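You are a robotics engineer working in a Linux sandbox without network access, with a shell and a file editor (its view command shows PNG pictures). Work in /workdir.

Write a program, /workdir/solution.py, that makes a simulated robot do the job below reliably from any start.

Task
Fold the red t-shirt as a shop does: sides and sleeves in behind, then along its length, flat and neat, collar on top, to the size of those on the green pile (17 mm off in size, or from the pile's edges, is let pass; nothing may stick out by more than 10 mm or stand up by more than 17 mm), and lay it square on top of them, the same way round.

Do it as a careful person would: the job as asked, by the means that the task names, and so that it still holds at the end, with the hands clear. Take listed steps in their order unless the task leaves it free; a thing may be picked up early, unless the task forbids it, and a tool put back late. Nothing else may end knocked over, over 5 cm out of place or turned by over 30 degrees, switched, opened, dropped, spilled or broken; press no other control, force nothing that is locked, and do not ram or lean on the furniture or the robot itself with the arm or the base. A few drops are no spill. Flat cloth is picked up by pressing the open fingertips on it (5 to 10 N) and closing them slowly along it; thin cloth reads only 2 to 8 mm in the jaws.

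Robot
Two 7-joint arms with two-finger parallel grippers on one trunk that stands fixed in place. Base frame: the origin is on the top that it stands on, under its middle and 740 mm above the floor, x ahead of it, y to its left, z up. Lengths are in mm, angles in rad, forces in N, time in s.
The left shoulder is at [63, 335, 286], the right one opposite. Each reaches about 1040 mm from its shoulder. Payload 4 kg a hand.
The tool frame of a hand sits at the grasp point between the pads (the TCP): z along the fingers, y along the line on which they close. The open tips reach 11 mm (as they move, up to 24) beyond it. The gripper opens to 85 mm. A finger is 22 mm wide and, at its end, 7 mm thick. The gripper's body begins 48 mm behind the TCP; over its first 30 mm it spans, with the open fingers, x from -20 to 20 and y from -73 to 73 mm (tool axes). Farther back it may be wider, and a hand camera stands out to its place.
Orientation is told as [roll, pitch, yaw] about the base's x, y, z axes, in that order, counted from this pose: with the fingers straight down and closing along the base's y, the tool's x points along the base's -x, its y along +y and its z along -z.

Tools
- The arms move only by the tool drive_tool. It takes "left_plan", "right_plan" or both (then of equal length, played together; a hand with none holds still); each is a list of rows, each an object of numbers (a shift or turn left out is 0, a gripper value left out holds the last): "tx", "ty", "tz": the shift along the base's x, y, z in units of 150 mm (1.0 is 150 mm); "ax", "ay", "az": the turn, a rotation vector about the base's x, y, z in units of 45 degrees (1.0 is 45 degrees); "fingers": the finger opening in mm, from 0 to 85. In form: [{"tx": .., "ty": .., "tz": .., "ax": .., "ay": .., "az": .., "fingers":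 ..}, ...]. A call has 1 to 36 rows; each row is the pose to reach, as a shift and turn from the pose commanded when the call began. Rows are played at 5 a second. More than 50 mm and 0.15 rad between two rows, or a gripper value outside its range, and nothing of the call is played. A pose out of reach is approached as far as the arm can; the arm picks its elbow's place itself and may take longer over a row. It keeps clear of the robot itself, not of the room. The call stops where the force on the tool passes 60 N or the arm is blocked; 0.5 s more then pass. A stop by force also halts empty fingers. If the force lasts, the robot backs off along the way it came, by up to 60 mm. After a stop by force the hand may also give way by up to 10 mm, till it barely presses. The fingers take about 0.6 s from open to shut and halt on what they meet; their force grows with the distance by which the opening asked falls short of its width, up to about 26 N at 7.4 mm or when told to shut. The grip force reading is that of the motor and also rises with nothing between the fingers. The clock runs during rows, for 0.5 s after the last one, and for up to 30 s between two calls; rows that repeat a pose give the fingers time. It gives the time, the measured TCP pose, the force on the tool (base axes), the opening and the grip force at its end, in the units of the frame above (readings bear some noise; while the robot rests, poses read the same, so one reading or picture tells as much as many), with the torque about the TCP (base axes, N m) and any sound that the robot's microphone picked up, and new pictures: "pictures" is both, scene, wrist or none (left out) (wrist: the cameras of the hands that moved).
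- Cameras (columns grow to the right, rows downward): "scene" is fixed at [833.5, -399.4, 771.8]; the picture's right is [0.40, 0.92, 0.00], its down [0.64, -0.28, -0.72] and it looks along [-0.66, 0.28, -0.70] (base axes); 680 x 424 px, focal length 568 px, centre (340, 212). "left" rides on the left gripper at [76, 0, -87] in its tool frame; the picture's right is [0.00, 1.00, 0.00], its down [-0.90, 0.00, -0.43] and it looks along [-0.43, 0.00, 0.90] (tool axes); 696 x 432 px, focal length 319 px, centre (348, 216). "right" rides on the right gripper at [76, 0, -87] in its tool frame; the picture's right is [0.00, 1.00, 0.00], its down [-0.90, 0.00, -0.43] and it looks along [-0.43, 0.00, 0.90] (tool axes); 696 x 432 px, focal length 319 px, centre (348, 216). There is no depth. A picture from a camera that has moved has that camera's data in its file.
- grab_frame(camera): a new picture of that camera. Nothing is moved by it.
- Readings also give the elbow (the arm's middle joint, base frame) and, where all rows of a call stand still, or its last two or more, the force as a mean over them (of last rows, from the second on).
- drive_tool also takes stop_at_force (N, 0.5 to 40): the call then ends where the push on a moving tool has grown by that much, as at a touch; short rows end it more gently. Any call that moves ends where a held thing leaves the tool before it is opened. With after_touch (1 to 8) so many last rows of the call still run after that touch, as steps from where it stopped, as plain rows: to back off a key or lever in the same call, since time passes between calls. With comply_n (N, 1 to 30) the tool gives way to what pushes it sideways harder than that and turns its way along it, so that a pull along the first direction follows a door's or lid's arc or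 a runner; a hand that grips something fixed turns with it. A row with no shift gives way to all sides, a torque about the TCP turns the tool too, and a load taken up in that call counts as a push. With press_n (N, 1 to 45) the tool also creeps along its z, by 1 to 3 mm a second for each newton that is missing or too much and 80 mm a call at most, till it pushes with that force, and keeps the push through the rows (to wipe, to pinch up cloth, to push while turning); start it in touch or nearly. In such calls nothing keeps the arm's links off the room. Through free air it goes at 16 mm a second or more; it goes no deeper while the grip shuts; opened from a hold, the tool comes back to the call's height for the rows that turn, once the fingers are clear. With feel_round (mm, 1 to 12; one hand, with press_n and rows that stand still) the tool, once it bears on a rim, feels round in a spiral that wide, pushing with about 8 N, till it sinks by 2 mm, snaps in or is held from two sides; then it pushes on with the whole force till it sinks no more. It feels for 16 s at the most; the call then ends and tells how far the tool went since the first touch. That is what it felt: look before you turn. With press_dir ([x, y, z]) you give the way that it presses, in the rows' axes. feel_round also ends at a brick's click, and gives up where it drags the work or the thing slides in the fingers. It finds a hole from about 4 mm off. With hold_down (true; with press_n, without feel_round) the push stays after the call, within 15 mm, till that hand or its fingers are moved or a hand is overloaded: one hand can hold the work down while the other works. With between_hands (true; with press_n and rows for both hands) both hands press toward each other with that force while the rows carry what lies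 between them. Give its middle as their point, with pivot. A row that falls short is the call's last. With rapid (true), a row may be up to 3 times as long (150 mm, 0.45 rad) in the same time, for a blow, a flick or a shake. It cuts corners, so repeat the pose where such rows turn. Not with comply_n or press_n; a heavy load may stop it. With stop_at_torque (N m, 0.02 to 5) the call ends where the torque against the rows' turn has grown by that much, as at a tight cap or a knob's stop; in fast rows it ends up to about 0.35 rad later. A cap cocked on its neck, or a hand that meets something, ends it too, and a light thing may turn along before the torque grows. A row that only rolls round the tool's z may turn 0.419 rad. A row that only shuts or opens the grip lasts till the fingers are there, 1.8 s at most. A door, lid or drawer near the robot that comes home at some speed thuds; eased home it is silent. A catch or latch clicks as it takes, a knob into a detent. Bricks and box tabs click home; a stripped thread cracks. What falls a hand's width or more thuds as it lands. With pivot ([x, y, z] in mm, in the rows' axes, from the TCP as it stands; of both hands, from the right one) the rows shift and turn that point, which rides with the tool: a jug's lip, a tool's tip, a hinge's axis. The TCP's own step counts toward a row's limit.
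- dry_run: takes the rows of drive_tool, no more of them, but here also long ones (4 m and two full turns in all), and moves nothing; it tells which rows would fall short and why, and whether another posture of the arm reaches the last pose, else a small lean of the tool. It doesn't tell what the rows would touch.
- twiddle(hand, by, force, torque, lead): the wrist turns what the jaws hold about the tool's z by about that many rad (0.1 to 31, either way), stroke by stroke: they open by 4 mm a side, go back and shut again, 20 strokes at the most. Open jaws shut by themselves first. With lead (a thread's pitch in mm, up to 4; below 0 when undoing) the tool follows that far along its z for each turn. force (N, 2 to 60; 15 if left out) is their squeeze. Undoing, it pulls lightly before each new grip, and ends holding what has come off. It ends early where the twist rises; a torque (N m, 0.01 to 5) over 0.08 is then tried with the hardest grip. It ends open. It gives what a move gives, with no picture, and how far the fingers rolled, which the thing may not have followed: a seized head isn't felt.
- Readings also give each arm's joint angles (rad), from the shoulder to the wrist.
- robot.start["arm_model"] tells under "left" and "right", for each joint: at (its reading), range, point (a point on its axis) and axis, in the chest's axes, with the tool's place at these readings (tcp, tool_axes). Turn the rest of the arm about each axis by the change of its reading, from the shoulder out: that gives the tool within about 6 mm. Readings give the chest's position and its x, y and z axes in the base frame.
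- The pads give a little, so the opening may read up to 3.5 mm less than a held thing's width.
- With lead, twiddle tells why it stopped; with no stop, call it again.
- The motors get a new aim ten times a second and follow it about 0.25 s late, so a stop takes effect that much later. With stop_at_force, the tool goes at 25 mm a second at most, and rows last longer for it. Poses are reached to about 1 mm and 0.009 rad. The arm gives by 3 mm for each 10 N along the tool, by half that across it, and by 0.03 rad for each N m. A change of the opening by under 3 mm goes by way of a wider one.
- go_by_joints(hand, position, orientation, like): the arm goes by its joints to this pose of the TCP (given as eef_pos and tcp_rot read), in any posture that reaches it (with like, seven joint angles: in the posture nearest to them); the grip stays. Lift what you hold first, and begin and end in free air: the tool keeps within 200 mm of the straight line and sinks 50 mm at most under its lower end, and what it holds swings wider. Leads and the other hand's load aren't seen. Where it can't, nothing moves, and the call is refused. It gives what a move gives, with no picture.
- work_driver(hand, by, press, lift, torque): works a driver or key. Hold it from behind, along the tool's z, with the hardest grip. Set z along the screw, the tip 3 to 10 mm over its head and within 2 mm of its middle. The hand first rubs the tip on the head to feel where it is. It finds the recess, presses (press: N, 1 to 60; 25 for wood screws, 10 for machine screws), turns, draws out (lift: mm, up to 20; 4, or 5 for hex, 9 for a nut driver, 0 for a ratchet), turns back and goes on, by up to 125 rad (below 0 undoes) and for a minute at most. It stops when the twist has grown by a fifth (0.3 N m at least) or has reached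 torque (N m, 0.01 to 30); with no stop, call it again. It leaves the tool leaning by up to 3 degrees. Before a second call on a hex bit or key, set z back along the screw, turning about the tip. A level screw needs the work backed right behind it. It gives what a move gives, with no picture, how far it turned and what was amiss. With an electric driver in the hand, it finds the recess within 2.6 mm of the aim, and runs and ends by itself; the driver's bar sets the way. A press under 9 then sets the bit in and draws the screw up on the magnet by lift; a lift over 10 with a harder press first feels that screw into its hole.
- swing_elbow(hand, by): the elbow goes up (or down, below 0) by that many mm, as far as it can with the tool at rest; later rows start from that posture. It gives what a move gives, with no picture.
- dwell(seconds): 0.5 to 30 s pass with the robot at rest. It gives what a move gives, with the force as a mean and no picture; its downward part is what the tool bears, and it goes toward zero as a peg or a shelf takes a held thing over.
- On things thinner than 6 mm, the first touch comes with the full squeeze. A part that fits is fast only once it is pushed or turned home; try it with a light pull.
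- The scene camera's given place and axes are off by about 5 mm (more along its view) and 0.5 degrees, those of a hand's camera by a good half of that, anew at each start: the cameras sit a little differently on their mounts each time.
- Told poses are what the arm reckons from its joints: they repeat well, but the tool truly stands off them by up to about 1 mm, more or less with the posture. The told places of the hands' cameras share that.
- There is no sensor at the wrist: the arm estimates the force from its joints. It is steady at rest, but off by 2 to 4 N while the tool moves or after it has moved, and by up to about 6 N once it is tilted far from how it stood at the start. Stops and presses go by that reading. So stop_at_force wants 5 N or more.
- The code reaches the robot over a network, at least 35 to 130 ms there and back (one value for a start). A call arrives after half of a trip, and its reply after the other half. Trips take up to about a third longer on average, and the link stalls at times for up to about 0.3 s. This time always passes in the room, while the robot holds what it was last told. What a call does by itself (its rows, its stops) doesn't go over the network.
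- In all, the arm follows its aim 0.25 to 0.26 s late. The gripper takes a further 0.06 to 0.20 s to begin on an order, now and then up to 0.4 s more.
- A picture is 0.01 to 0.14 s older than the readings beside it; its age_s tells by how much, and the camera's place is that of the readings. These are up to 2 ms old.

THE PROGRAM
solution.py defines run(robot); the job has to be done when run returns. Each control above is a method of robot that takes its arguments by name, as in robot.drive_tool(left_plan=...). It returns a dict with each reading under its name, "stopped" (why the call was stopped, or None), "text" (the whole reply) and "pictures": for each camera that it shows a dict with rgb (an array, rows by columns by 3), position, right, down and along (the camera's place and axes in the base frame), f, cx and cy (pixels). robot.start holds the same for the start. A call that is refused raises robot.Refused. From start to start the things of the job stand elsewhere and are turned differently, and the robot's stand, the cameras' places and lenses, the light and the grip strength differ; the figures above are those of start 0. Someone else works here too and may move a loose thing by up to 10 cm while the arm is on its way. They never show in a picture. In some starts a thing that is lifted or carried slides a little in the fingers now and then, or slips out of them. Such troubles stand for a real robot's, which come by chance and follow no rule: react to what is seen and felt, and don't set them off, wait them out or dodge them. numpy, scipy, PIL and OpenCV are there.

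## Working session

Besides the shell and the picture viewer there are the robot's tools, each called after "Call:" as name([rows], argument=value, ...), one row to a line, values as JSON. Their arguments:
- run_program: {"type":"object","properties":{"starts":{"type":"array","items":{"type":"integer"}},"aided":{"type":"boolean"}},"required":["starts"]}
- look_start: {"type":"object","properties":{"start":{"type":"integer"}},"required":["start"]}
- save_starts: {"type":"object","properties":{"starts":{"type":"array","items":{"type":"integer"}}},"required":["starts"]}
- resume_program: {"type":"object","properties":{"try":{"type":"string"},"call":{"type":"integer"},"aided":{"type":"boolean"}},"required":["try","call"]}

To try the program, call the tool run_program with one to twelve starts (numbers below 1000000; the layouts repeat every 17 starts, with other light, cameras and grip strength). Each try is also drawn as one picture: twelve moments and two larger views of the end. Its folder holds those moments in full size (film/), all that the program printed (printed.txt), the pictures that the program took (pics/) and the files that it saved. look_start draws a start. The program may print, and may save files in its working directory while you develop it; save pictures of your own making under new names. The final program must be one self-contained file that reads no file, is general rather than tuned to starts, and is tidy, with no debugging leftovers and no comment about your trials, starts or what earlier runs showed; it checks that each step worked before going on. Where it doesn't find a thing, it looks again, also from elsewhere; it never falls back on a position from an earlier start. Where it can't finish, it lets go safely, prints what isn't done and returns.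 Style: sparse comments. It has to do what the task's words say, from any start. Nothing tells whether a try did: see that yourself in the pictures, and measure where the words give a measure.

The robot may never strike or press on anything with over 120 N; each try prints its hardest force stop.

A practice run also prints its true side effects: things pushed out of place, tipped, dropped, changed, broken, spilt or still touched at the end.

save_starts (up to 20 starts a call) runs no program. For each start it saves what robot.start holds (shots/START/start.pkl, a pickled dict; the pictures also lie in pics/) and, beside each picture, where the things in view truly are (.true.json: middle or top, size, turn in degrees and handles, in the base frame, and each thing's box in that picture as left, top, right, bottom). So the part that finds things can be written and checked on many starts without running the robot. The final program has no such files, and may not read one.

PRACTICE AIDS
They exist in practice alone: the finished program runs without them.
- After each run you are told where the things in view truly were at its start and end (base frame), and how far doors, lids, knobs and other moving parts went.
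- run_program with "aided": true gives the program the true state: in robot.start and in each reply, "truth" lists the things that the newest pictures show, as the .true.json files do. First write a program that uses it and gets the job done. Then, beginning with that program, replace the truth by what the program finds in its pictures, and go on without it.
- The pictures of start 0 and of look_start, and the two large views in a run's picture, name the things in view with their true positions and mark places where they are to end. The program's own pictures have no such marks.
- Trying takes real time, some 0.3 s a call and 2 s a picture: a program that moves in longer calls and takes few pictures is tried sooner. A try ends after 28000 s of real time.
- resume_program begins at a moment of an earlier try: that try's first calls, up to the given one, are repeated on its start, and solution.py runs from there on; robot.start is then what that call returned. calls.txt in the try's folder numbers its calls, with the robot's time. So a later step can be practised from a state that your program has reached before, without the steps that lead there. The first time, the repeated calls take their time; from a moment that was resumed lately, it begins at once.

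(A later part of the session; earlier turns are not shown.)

```bash
mkdir -p /workdir/dev; cd /workdir; cat > dev/base.py <<'EOF'
import time
import numpy as np
import cv2
from scipy.spatial.transform import Rotation as Rot

R0 = np.diag([-1.0, 1.0, -1.0])
HANDS = ("left", "right")


def rot(yaw=0.0, pitch=0.0, roll=0.0):
    return Rot.from_euler("xyz", [roll, pitch, yaw], degrees=True).as_matrix() @ R0


class Rig:
    def __init__(self, robot):
        self.robot = robot
        self.take(robot.start)
        self.cmd = {h: self.pose(h) for h in HANDS}

    def take(self, r):
        self.r = r
        return r

    def pose(self, h):
        return (np.array(self.r[h + "_eef_pos"], float),
                Rot.from_euler("xyz", self.r[h + "_tcp_rot"]).as_matrix() @ R0)

    def play(self, plans, **kw):
        """plans: hand -> list of (p, R, fingers or None)"""
        n = max(len(v) for v in plans.values())
        for a in range(0, n, 36):
            args = {}
            for h, pl in plans.items():
                p0, r0 = self.cmd[h]
                rows = []
                for i in range(a, min(n, a + 36)):
                    p, r, f = pl[min(i, len(pl) - 1)]
                    t = (p - p0) / 150
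                    v = Rot.from_matrix(r @ r0.T).as_rotvec() / (np.pi / 4)
                    row = dict(tx=t[0], ty=t[1], tz=t[2], ax=v[0], ay=v[1], az=v[2])
                    if f is not None:
                        row["fingers"] = f
                    rows.append({k: float(x) for k, x in row.items()})
                args[h + "_plan"] = rows
                self.cmd[h] = (p.copy(), r.copy())
            r = self.take(self.robot.drive_tool(**args, **kw))
            if r["stopped"] or "press_n" in kw:
                for h in plans:
                    self.cmd[h] = self.pose(h)
            if r["stopped"]:
                print("stopped:", r["stopped"])
                break
        return r

    def move(self, step=45.0, turn=0.14, rows=1, **goals):
        kw = {k: goals.pop(k) for k in list(goals) if k not in HANDS}
        n = rows
        full = {}
        for h, g in goals.items():
            p0, r0 = self.cmd[h]
            g = tuple(g) + (None,) * (3 - len(g))
            p = p0 if g[0] is None else np.array(g[0], float)
            r = r0 if g[1] is None else g[1]
            v = Rot.from_matrix(r @ r0.T).as_rotvec()
            full[h] = (p0, r0, p, v, g[2])
            n = max(n, int(np.ceil(np.linalg.norm(p - p0) / step)), int(np.ceil(np.linalg.norm(v) / turn)))
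        plans = {h: [(p0 + (p - p0) * i / n, Rot.from_rotvec(v * i / n).as_matrix() @ r0, f) for i in range(1, n + 1)]
                 for h, (p0, r0, p, v, f) in full.items()}
        return self.play(plans, **kw)

    def look(self, cam):
        return self.robot.grab_frame(camera=cam)["pictures"][cam]
EOF
cat > solution.py <<'EOF'
import sys, os, time
sys.path.insert(0, "/workdir/dev")
from base import *

def run(robot):
    print(os.getcwd(), os.listdir("."))
    g = Rig(robot)
    print([k for k in robot.start])
    t = time.time()
    r = g.move(left=([330, 250, 380], rot(0, 25)), right=([330, -150, 380], rot(0, 25)), pictures="both")
    print(r["text"]); print(r.get("truth"))
    print(time.time() - t, r["time"])
    r = g.move(left=([330, 250, 200], rot(0, 25)), right=([290, -140, 200], rot(0, 25)), pictures="wrist")
    print(r["text"])
    print(time.time() - t, r["time"])
    r = robot.dwell(seconds=5)
    print(time.time() - t, r["time"])
EOF
```

```text
(no output)
```

Call:
run_program(starts=[0], aided=true)

```text
start 0: the program ran to its end; ended at 10 s after 3 calls; force stops 0; side effects: none; picture: runs/003_start0/film.png
truly, at the start (base frame, mm): red t-shirt middle [263.0, -137.0, 26.0], its own corners (two of the hem, then the upper outer ends) [[244.0, -138.0, 1.0], [298.0, -177.0, 1.0], [333.0, -201.0, 5.0], [173.0, -97.0, 1.0]], the middle of its top edge [310.0, -242.0, 1.0], 24% lying open; folded t-shirt middle [302.0, 251.0, 31.0], turned 65.0 degrees; folded t-shirt middle [293.0, 246.0, 10.0], turned 63.0 degrees
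truly, at the end (base frame, mm): red t-shirt middle [263.0, -137.0, 26.0], its own corners (two of the hem, then the upper outer ends) [[244.0, -138.0, 1.0], [298.0, -177.0, 1.0], [333.0, -201.0, 5.0], [173.0, -97.0, 1.0]], the middle of its top edge [310.0, -242.0, 1.0], 24% lying open; folded t-shirt middle [302.0, 251.0, 31.0], turned 65.0 degrees; folded t-shirt middle [293.0, 246.0, 10.0], turned 63.0 degrees
t_eef_pos', 'right_tcp_rot', 'right_force', 'right_ft_torque', 'right_width', 'right_finger_force', 'right_joint angles', 'right_elbow', 'chest position', 'chest axes', 'truth', 'pictures', 'arm_model']
time: 3.2
left_eef_pos: [329.7, 250.1, 380.2]
left_tcp_rot: [-0.005, 0.436, -0.005]
left_force: [-1.1, -1.6, 0.0]
left_ft_torque: [0.3, -0.18, -0.17]
left_width: 85.3
left_finger_force: 0.0
left_joint angles: [0.117, 0.232, -0.099, 1.45, -0.075, 1.885, 2.92]
left_elbow: [156.0, 323.8, 695.1]
right_eef_pos: [330.0, -150.7, 378.8]
right_tcp_rot: [0.0, 0.435, -0.002]
right_force: [2.5, 1.2, 0.5]
right_ft_torque: [-0.16, 0.53, 0.11]
right_width: 85.3
right_finger_force: 0.0
right_joint angles: [1.204, 0.518, 1.337, 1.386, -0.469, 2.051, -3.061]
right_elbow: [146.1, -134.1, 648.0]
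left joints allow a turn about the tool's z of: [0.175, -6.283]
right joints allow a turn about the tool's z of: [0.0, -6.283]
chest position: [0.1, 0.0, 285.6]
chest axes: [[1.0, 0.0, 0.0], [0.0, 1.0, 0.0], [0.0, 0.0, 1.0]]
[{'name': 'red t-shirt', 'centre': [263.0, -137.0, 26.0], 'corners': [[379.0, -125.0, 5.0], [289.0, -40.0, 31.0], [136.0, -93.0, 7.0], [276.0, -251.0, 8.0]], 'top_z': 73.0, 'own_corners': [[244.0, -138.0, 1.0], [298.0, -177.0, 1.0], [333.0, -201.0, 5.0], [173.0, -97.0, 1.0]], 'lies_open': 0.24, 'neck': [310.0, -242.0, 1.0]}, {'name': 'folded t-shirt', 'centre': [302.0, 251.0, 31.0], 'size': [189.0, 229.0, 21.0], 'yaw': 65.0, 'tilt': 0, 'foot_top_z': [21.0, 42.0]}, {'name': 'folded t-shirt', 'centre': [293.0, 246.0, 10.0], 'size': [189.0, 229.0, 21.0], 'yaw': 63.0, 'tilt': 0, 'foot_top_z': [-2.0, 22.0]}]
4.498736381530762 3.2
time: 4.8
left_eef_pos: [329.0, 250.1, 199.8]
left_tcp_rot: [-0.005, 0.44, -0.005]
left_force: [-1.2, -0.5, -0.4]
left_ft_torque: [0.0, 0.0, -0.06]
left_width: 85.3
left_finger_force: 0.0
left_joint angles: [0.131, 0.396, -0.082, 1.841, -0.063, 1.333, 2.96]
left_elbow: [221.9, 314.1, 674.1]
right_eef_pos: [290.6, -140.8, 199.9]
right_tcp_rot: [0.0, 0.437, -0.001]
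right_force: [1.6, -0.2, -0.4]
right_ft_torque: [0.07, 0.28, 0.12]
right_width: 85.3
right_finger_force: 0.0
right_joint angles: [1.307, 0.703, 1.328, 1.873, -0.628, 1.607, -2.882]
right_elbow: [142.0, -65.1, 602.9]
left joints allow a turn about the tool's z of: [0.175, -6.283]
right joints allow a turn about the tool's z of: [0.524, -6.283]
chest position: [0.1, 0.0, 285.6]
chest axes: [[1.0, 0.0, 0.0], [0.0, 1.0, 0.0], [0.0, 0.0, 1.0]]
7.4679319858551025 4.8
11.137503862380981 10.3
```

```bash
cd /workdir; ls -R runs/003_start0; head -c 600 runs/003_start0/printed.txt; cat runs/003_start0/calls.txt | cut -c1-300
```

```text
runs/003_start0:
calls.txt
film
film.png
pics
printed.txt
solution.py

runs/003_start0/film:
00_0s.png
01_0s.png
02_3s.png
03_3s.png
04_3s.png
05_3s.png
06_10s.png
07_10s.png
08_10s.png
09_10s.png
10_10s.png
11_10s.png

runs/003_start0/pics:
000_left.json
000_left.png
000_right.json
000_right.png
000_scene.json
000_scene.png
001_left.json
001_left.png
001_right.json
001_right.png
001_scene.json
001_scene.png
002_left.json
002_left.png
002_right.json
002_right.png
/workdir/runs/003_start0 ['.link', 'solution.py', 'printed.txt', 'pics']
['stopped', 'text', 'time', 'left_eef_pos', 'left_tcp_rot', 'left_force', 'left_ft_torque', 'left_width', 'left_finger_force', 'left_joint angles', 'left_elbow', 'right_eef_pos', 'right_tcp_rot', 'right_force', 'right_ft_torque', 'right_width', 'right_finger_force', 'right_joint angles', 'right_elbow', 'chest position', 'chest axes', 'truth', 'pictures', 'arm_model']
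time: 3.2
left_eef_pos: [329.7, 250.1, 380.2]
left_tcp_rot: [-0.005, 0.436, -0.005]
left_force: [-1.1, -1.6, 0.0]
left_ft_torque: [0.3, -0.18, -0.17]
left_wi1 3.2 s drive_tool
2 4.8 s drive_tool
3 10.3 s dwell
```

View /workdir/runs/003_start0/film.png

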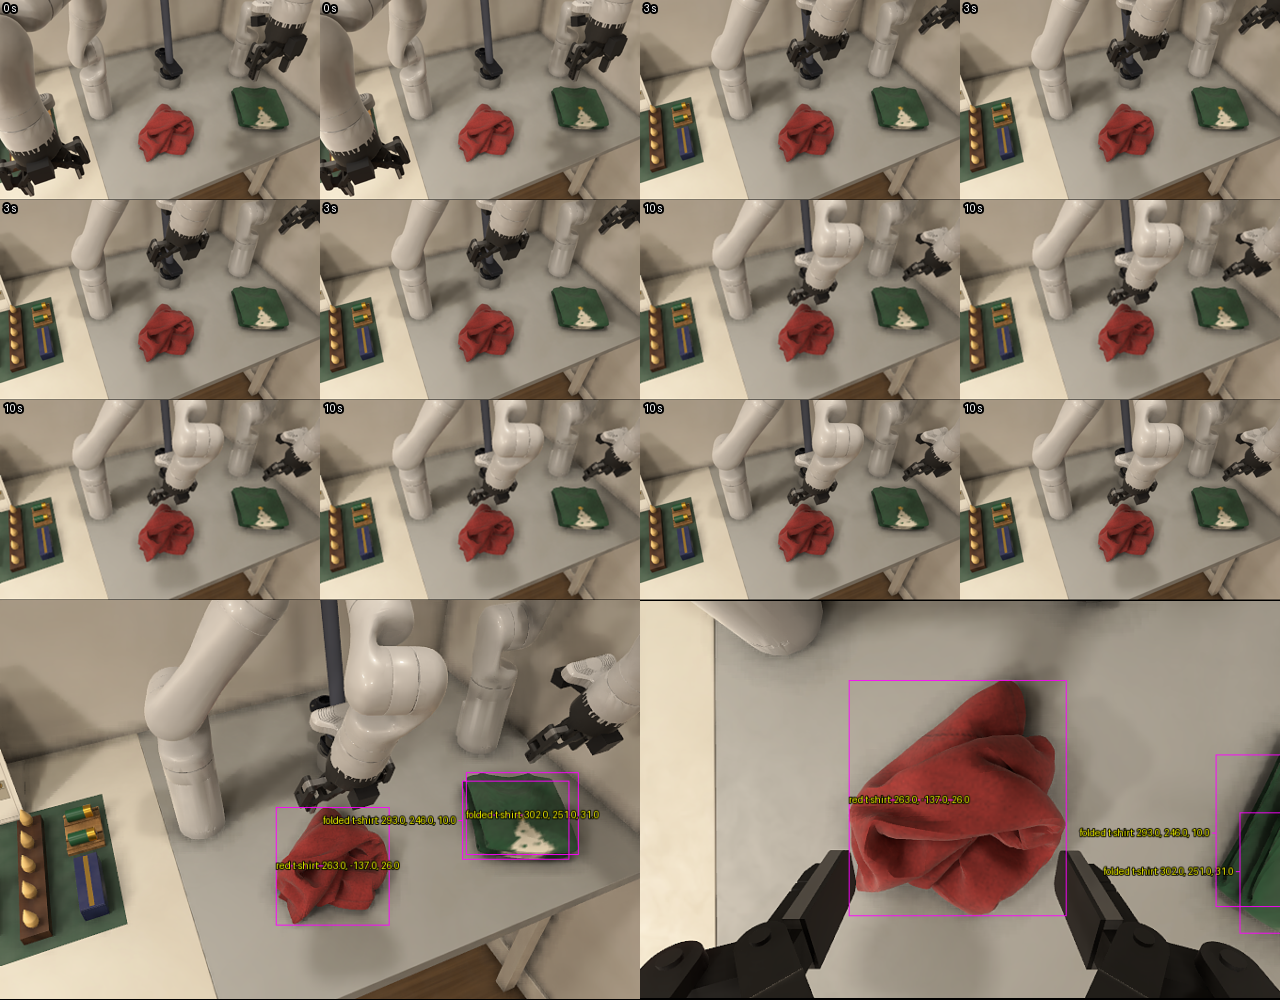

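```bash
cd /workdir; cat > dev/mont.py <<'EOF'
import sys
from PIL import Image, ImageDraw
def mont(files, out, cols=2, scale=1.0):
    ims=[Image.open(f).convert('RGB') for f in files]
    w=int(max(i.width for i in ims)*scale); h=int(max(i.height for i in ims)*scale)
    rows=(len(ims)+cols-1)//cols
    W=Image.new('RGB',(w*cols,h*rows))
    for k,(i,f) in enumerate(zip(ims,files)):
        i=i.resize((int(i.width*scale),int(i.height*scale)),Image.LANCZOS)
        ImageDraw.Draw(i).text((3,3),f.split('/')[-1],fill=(255,255,0))
        W.paste(i,(w*(k%cols),h*(k//cols)))
    W.save(out)
if __name__=='__main__':
    mont(sys.argv[3:],'/tmp/m.png',int(sys.argv[1]),float(sys.argv[2]))
EOF
python3 dev/mont.py 2 1.3 runs/003_start0/pics/00[12]_{left,right}.png
```

```text
(no output)
```

View /tmp/m.png

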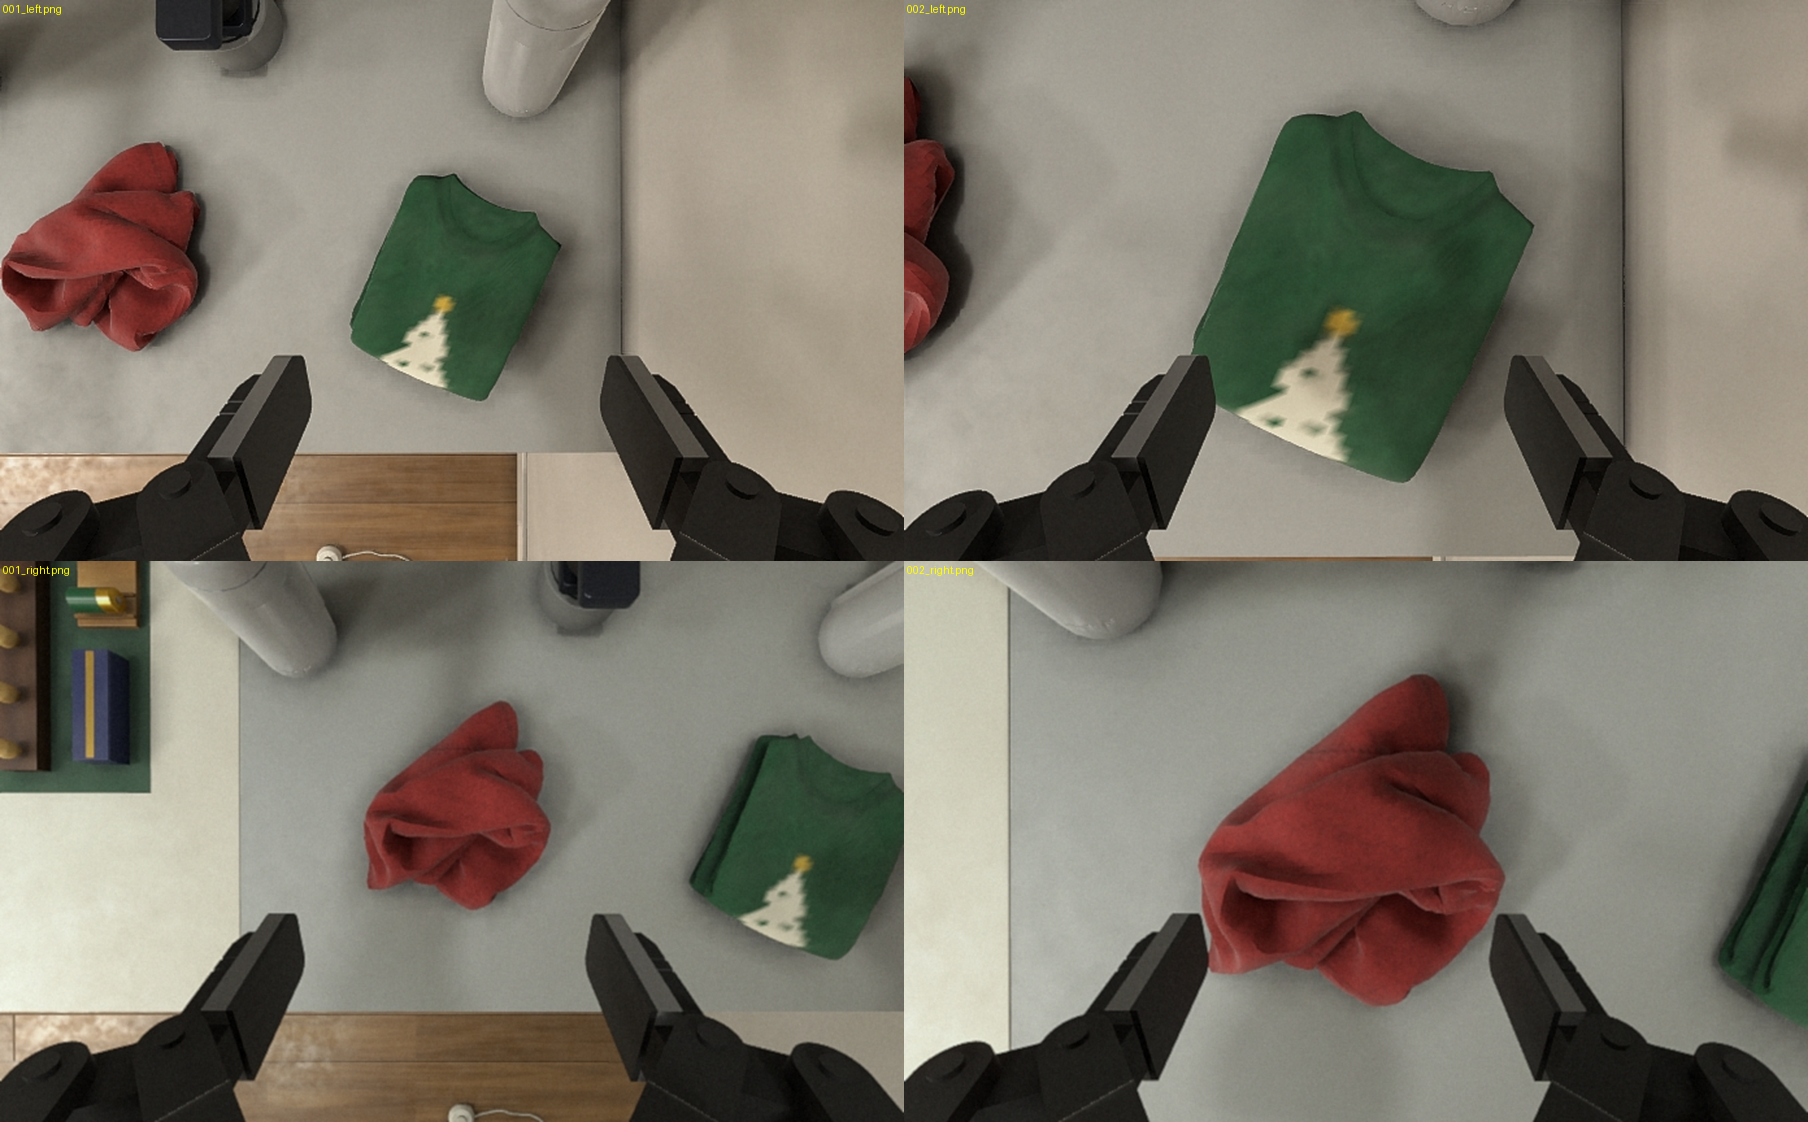

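```bash
cd /workdir; cat > solution.py <<'EOF'
import sys, os, time
sys.path.insert(0, "/workdir/dev")
from base import *

def show(r, t0, h="right"):
    print("t %.1f real %.1f" % (r["time"], time.time() - t0), r[h+"_eef_pos"], r[h+"_force"], r[h+"_width"], r[h+"_finger_force"], r[h+"_joint angles"], r["stopped"])
    for th in r.get("truth") or []:
        if th["name"].startswith("red"): print("   ", th)

def run(robot):
    g = Rig(robot)
    t = time.time()
    r = g.move(left=([400, 250, 380], rot(90)), right=([165, -100, 150], rot(150), 50)); show(r, t)
    r = g.move(right=([165, -100, 50], None), pictures="wrist"); show(r, t)
    r = g.move(right=([165, -100, 5], None), stop_at_force=7, step=10); show(r, t)
    print(r["text"])
    p, R = g.cmd["right"]
    r = g.play({"right": [(p, R, f) for f in (40, 30, 20, 10, 0, 0)]}, press_n=7, pictures="wrist"); show(r, t)
    print(r["text"])
    r = g.move(right=([200, -100, 200], None), step=30, pictures="both"); show(r, t)
    r = g.move(right=([330, -120, 500], None), step=30, pictures="both"); show(r, t)
    r = robot.dwell(seconds=2); show(r, t)
    r = robot.grab_frame(camera="scene")
EOF
```

```text
(no output)
```

Call:
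run_program(starts=[7], aided=true)

```text
start 7: the program ran to its end; ended at 22 s after 8 calls; force stops 0; side effects: xmas tee is still touched; picture: runs/004_start7/film.png
truly, at the start (base frame, mm): red t-shirt middle [233.0, -70.0, 26.0], its own corners (two of the hem, then the upper outer ends) [[214.0, -71.0, 1.0], [268.0, -110.0, 1.0], [303.0, -134.0, 5.0], [143.0, -30.0, 1.0]], the middle of its top edge [280.0, -175.0, 1.0], 24% lying open; folded t-shirt middle [268.0, 183.0, 31.0], turned 74.0 degrees; folded t-shirt middle [258.0, 182.0, 10.0], turned 71.0 degrees; battery cover middle [147.0, -550.0, 16.0], turned 180.0 degrees
truly, at the end (base frame, mm): red t-shirt middle [347.0, -130.0, 287.0], its own corners (two of the hem, then the upper outer ends) [[287.0, -99.0, 168.0], [355.0, -120.0, 63.0], [400.0, -126.0, 128.0], [277.0, -94.0, 402.0]], the middle of its top edge [381.0, -185.0, 360.0], 13% lying open; folded t-shirt middle [268.0, 183.0, 31.0], turned 74.0 degrees; folded t-shirt middle [258.0, 182.0, 10.0], turned 71.0 degrees
[227.0, -76.0, 20.0], 'corners': [[348.0, -55.0, 6.0], [276.0, 16.0, 31.0], [93.0, -38.0, 9.0], [257.0, -195.0, 14.0]], 'top_z': 69.0, 'own_corners': [[213.0, -75.0, 1.0], [269.0, -110.0, 1.0], [304.0, -134.0, 6.0], [140.0, -31.0, 1.0]], 'lies_open': 0.25, 'neck': [279.0, -185.0, 2.0]}
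time: 15.2
left_eef_pos: [399.7, 250.2, 379.7]
left_tcp_rot: [-0.002, 0.002, 1.566]
left_force: [0.4, 1.2, 0.5]
left_mean force: [-0.05, 0.46, 0.31]
left_ft_torque: [-0.19, 0.11, 0.02]
left_width: 85.2
left_finger_force: 0.0
left_joint angles: [0.112, 0.087, -0.126, 1.534, 0.01, 1.518, 1.337]
left_elbow: [96.0, 331.1, 705.0]
right_eef_pos: [165.7, -99.4, 28.9]
right_tcp_rot: [-0.002, 0.0, 2.618]
right_force: [0.2, -1.1, 6.4]
right_mean force: [0.22, -1.25, 6.13]
right_ft_torque: [0.09, -0.21, 0.07]
right_width: 6.8
right_finger_force: 4.1
right_joint angles: [1.161, 0.524, 0.031, 2.484, -0.112, 0.133, -1.548]
right_elbow: [149.0, -139.2, 650.1]
right joints allow a turn about the tool's z of: [2.793, -6.109]
chest position: [-0.1, 0.0, 285.7]
chest axes: [[1.0, 0.0, 0.0], [0.0, 1.0, 0.0], [0.0, 0.0, 1.0]]
t 17.0 real 210.1 [199.0, -100.6, 197.8] [-0.5, 0.8, -0.6] 3.6 33.3 [1.14, 0.056, 0.126, 2.199, -0.009, 0.888, -1.532] None
    {'name': 'red t-shirt', 'centre': [235.0, -78.0, 56.0], 'corners': [[344.0, -42.0, 12.0], [254.0, 22.0, 41.0], [117.0, -113.0, 143.0], [295.0, -175.0, 6.0]], 'top_z': 181.0, 'own_corners': [[213.0, -75.0, 1.0], [270.0, -110.0, 1.0], [305.0, -134.0, 6.0], [143.0, -101.0, 114.0]], 'lies_open': 0.19, 'neck': [247.0, -167.0, 57.0]}
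t 19.7 real 277.1 [329.9, -121.1, 498.0] [-0.2, -0.6, 0.1] 3.2 33.9 [0.894, 0.101, 0.284, 1.138, -0.03, 1.908, -1.145] None
    {'name': 'red t-shirt', 'centre': [351.0, -129.0, 288.0], 'corners': [[427.0, -191.0, 271.0], [402.0, -47.0, 123.0], [268.0, -66.0, 424.0], [312.0, -193.0, 196.0]], 'top_z': 480.0, 'own_corners': [[303.0, -85.0, 168.0], [371.0, -118.0, 65.0], [411.0, -133.0, 130.0], [271.0, -99.0, 407.0]], 'lies_open': 0.14, 'neck': [373.0, -189.0, 360.0]}
t 22.3 real 327.3 [329.3, -120.9, 497.5] [0.3, -1.0, 0.4] 3.2 33.8 [0.894, 0.101, 0.284, 1.14, -0.03, 1.906, -1.145] None
    {'name': 'red t-shirt', 'centre': [347.0, -130.0, 287.0], 'corners': [[432.0, -176.0, 269.0], [376.0, -44.0, 119.0], [282.0, -80.0, 397.0], [307.0, -197.0, 195.0]], 'top_z': 480.0, 'own_corners': [[288.0, -98.0, 168.0], [355.0, -120.0, 63.0], [400.0, -126.0, 128.0], [276.0, -95.0, 403.0]], 'lies_open': 0.13, 'neck': [382.0, -185.0, 360.0]}
```

```bash
cd /workdir; grep -E "^t |^stopped" runs/004_start7/printed.txt; ls runs/004_start7/pics/*.png; python3 dev/mont.py 3 1.0 runs/004_start7/pics/00[1-9]*.png
```

```text
t 4.5 real 4.5 [165.2, -100.2, 149.7] [0.7, -1.3, 1.1] 50.4 0.0 [1.192, 0.133, 0.059, 2.325, -0.009, 0.691, -1.649] None
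t 5.7 real 12.4 [164.9, -100.3, 50.3] [0.3, -1.0, 1.2] 50.4 0.2 [1.182, 0.445, 0.056, 2.461, -0.094, 0.244, -1.562] None
stopped: stopped in row 4 (right hand): the force on the tool changed by as much as was asked; the commanded pose now lies on the row's line, as far along as the tool got
t 7.5 real 38.0 [164.7, -100.0, 30.5] [-0.1, -2.8, 3.9] 50.4 0.0 [1.171, 0.518, 0.037, 2.484, -0.11, 0.14, -1.553] stopped in row 4 (right hand): the force on the tool changed by as much as was asked; the commanded pose now lies on the row's line, as far along as the tool got
stopped in row 4 (right hand): the force on the tool changed by as much as was asked; the commanded pose now lies on the row's line, as far along as the tool got
t 15.2 real 157.2 [165.7, -99.4, 28.9] [0.2, -1.1, 6.4] 6.8 4.1 [1.161, 0.524, 0.031, 2.484, -0.112, 0.133, -1.548] None
t 17.0 real 210.1 [199.0, -100.6, 197.8] [-0.5, 0.8, -0.6] 3.6 33.3 [1.14, 0.056, 0.126, 2.199, -0.009, 0.888, -1.532] None
t 19.7 real 277.1 [329.9, -121.1, 498.0] [-0.2, -0.6, 0.1] 3.2 33.9 [0.894, 0.101, 0.284, 1.138, -0.03, 1.908, -1.145] None
t 22.3 real 327.3 [329.3, -120.9, 497.5] [0.3, -1.0, 0.4] 3.2 33.8 [0.894, 0.101, 0.284, 1.14, -0.03, 1.906, -1.145] None
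runs/004_start7/pics/000_left.png
runs/004_start7/pics/000_right.png
runs/004_start7/pics/000_scene.png
runs/004_start7/pics/002_right.png
runs/004_start7/pics/005_right.png
runs/004_start7/pics/007_right.png
runs/004_start7/pics/007_scene.png
runs/004_start7/pics/008_right.png
runs/004_start7/pics/008_scene.png
runs/004_start7/pics/010_scene.png
```

View /tmp/m.png

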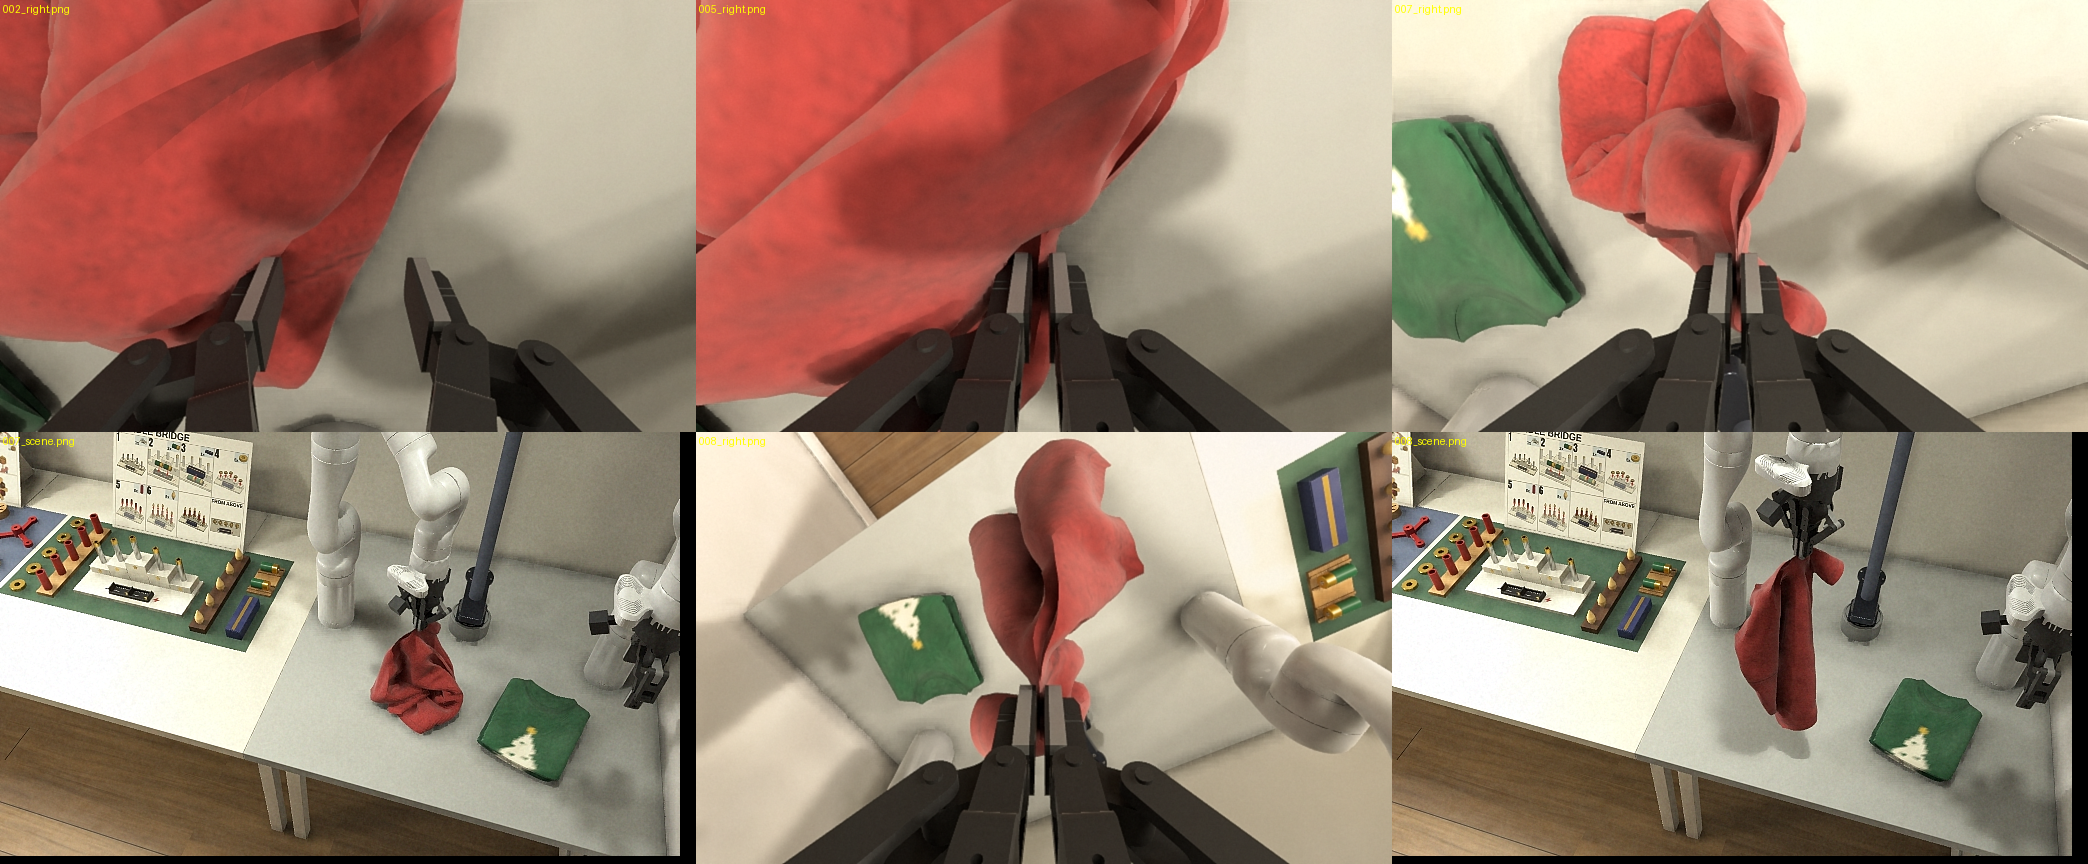

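```bash
cd /workdir; cat > dev/kin.py <<'EOF'
import numpy as np, pickle
from scipy.spatial.transform import Rotation as Rot
from base import rot, R0

def axang(a, t):
    K = np.array([[0, -a[2], a[1]], [a[2], 0, -a[0]], [-a[1], a[0], 0]])
    return np.eye(3) + np.sin(t) * K + (1 - np.cos(t)) * K @ K

class Arm:
    def __init__(self, start, h):
        m = start["arm_model"][h]
        c = np.array(start["chest position"])
        self.at = np.array(m["at"]); self.lim = np.array(m["range"])
        self.pt = np.array(m["point"]) + c
        self.ax = np.array(m["axis"]); self.ax /= np.linalg.norm(self.ax, axis=1)[:, None]
        self.tcp = np.array(m["tcp"]) + c
        self.R = np.array(m["tool_axes"]).T
    def fk(self, q):
        R = np.eye(3); t = np.zeros(3); P = []; A = []
        for i in range(7):
            P.append(R @ self.pt[i] + t); A.append(R @ self.ax[i])
            Q = axang(self.ax[i], q[i] - self.at[i])
            t = R @ (self.pt[i] - Q @ self.pt[i]) + t
            R = R @ Q
        return R @ self.tcp + t, R @ self.R, np.array(P), np.array(A)
    def ik(self, p, R, q, it=60):
        q = np.array(q, float)
        for k in range(it):
            x, Q, P, A = self.fk(q)
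            e = np.r_[(p - x) / 300, Rot.from_matrix(R @ Q.T).as_rotvec()]
            if np.abs(e).max() < 1e-3: break
            J = np.vstack([np.cross(A, x - P).T / 300, A.T])
            free = np.ones(7)
            for _ in range(3):
                Jf = J * free
                d = Jf.T @ np.linalg.solve(Jf @ Jf.T + 1e-3 * np.eye(6), e)
                hit = ((q + d < self.lim[:, 0] + .045) & (d < 0)) | ((q + d > self.lim[:, 1] - .045) & (d > 0))
                if not hit.any(): break
                free[hit] = 0
            q = np.clip(q + d * min(1, .3 / max(1e-9, np.abs(d).max())), self.lim[:, 0] + .04, self.lim[:, 1] - .04)
        return q, np.linalg.norm(e[:3]) * 300, np.linalg.norm(e[3:])
if __name__ == "__main__":
    s = pickle.load(open("/workdir/shots/7/start.pkl", "rb"))
    a = Arm(s, "right")
    np.set_printoptions(precision=2, suppress=True, linewidth=200)
    for q in ([1.192, 0.133, 0.059, 2.325, -0.009, 0.691, -1.649],[0.894, 0.101, 0.284, 1.138, -0.03, 1.908, -1.145]):
        x,R,P,A=a.fk(q); print(x, Rot.from_matrix(R@R0.T).as_euler('xyz')); print(P)
    q=np.array(s["right_joint angles"]); x0,Ra,_,_=a.fk(q)
    v=Rot.from_matrix(rot(150)@Ra.T).as_rotvec()
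    for i in range(1,20):
        q,e,f=a.ik(x0+(np.array([165,-100,150])-x0)*i/19,Rot.from_rotvec(v*i/19).as_matrix()@Ra,q)
    print(q,e,f)
EOF
cd dev; python3 kin.py; ldconfig -p | grep -iE "mesa|libGL|EGL|llvm" ; lscpu | grep -E "Model name|Flags" | cut -c1-900; which as ld tcc rustc go node
```

```text
[ 165.09 -100.23  149.52] [0.01 0.   2.62]
[[  59.9  -330.    157.4 ]
 [  64.87 -331.97  285.7 ]
 [  81.19 -308.42  494.23]
 [  85.76 -279.88  702.74]
 [ 136.85 -158.42  541.16]
 [ 165.59  -98.06  459.01]
 [ 165.29  -99.15  291.62]]
[ 329.12 -121.15  497.97] [ 0.   -0.    2.62]
[[  59.9  -330.    157.4 ]
 [  64.07 -333.34  285.7 ]
 [  82.4  -320.84  495.02]
 [  92.01 -299.16  704.18]
 [ 248.34 -179.4   772.66]
 [ 329.58 -121.05  807.47]
 [ 329.34 -121.01  640.07]]
[ 1.24  0.13  0.12  2.33 -0.02  0.68 -1.63] 0.004442747599979313 6.6301404913005145e-06bash: ldconfig: command not found
bash: lscpu: command not found
which: no as in (/usr/local/sbin:/usr/local/bin:/usr/sbin:/usr/bin:/sbin:/bin)
which: no ld in (/usr/local/sbin:/usr/local/bin:/usr/sbin:/usr/bin:/sbin:/bin)
which: no tcc in (/usr/local/sbin:/usr/local/bin:/usr/sbin:/usr/bin:/sbin:/bin)
which: no rustc in (/usr/local/sbin:/usr/local/bin:/usr/sbin:/usr/bin:/sbin:/bin)
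which: no go in (/usr/local/sbin:/usr/local/bin:/usr/sbin:/usr/bin:/sbin:/bin)
which: no node in (/usr/local/sbin:/usr/local/bin:/usr/sbin:/usr/bin:/sbin:/bin)
```

```bash
cd /workdir; python3 - <<'EOF'
import json,numpy as np,cv2
def load(f):
    d=json.load(open(f+'.json')); d={k:np.array(v) for k,v in d.items()}; d['rgb']=cv2.imread(f+'.png'); return d
def top(c,z=0,x0=-200,x1=600,y0=-700,y1=500):
    X,Y=np.meshgrid(np.arange(x0,x1),np.arange(y0,y1),indexing='ij')
    P=np.stack([X,Y,np.full_like(X,z)],-1)-c['position']
    d=P@c['along']; u=c['cx']+c['f']*(P@c['right'])/d; v=c['cy']+c['f']*(P@c['down'])/d
    im=cv2.remap(c['rgb'],u.astype('f4'),v.astype('f4'),cv2.INTER_LINEAR)
    for x in range(x0,x1,100):
        cv2.line(im,(0,x-x0),(y1-y0,x-x0),(255,255,0),1); cv2.putText(im,str(x),(2,x-x0+12),0,.4,(0,255,255))
    for y in range(y0,y1,100):
        cv2.line(im,(y-y0,0),(y-y0,x1-x0),(255,255,0),1); cv2.putText(im,str(y),(y-y0+2,25),0,.4,(0,255,255))
    return im
cv2.imwrite('/tmp/m.png',np.vstack([top(load('runs/004_start7/pics/010_scene')),top(load('shots/6/pics/000_scene'))]))
EOF
```

```text
(no output)
```

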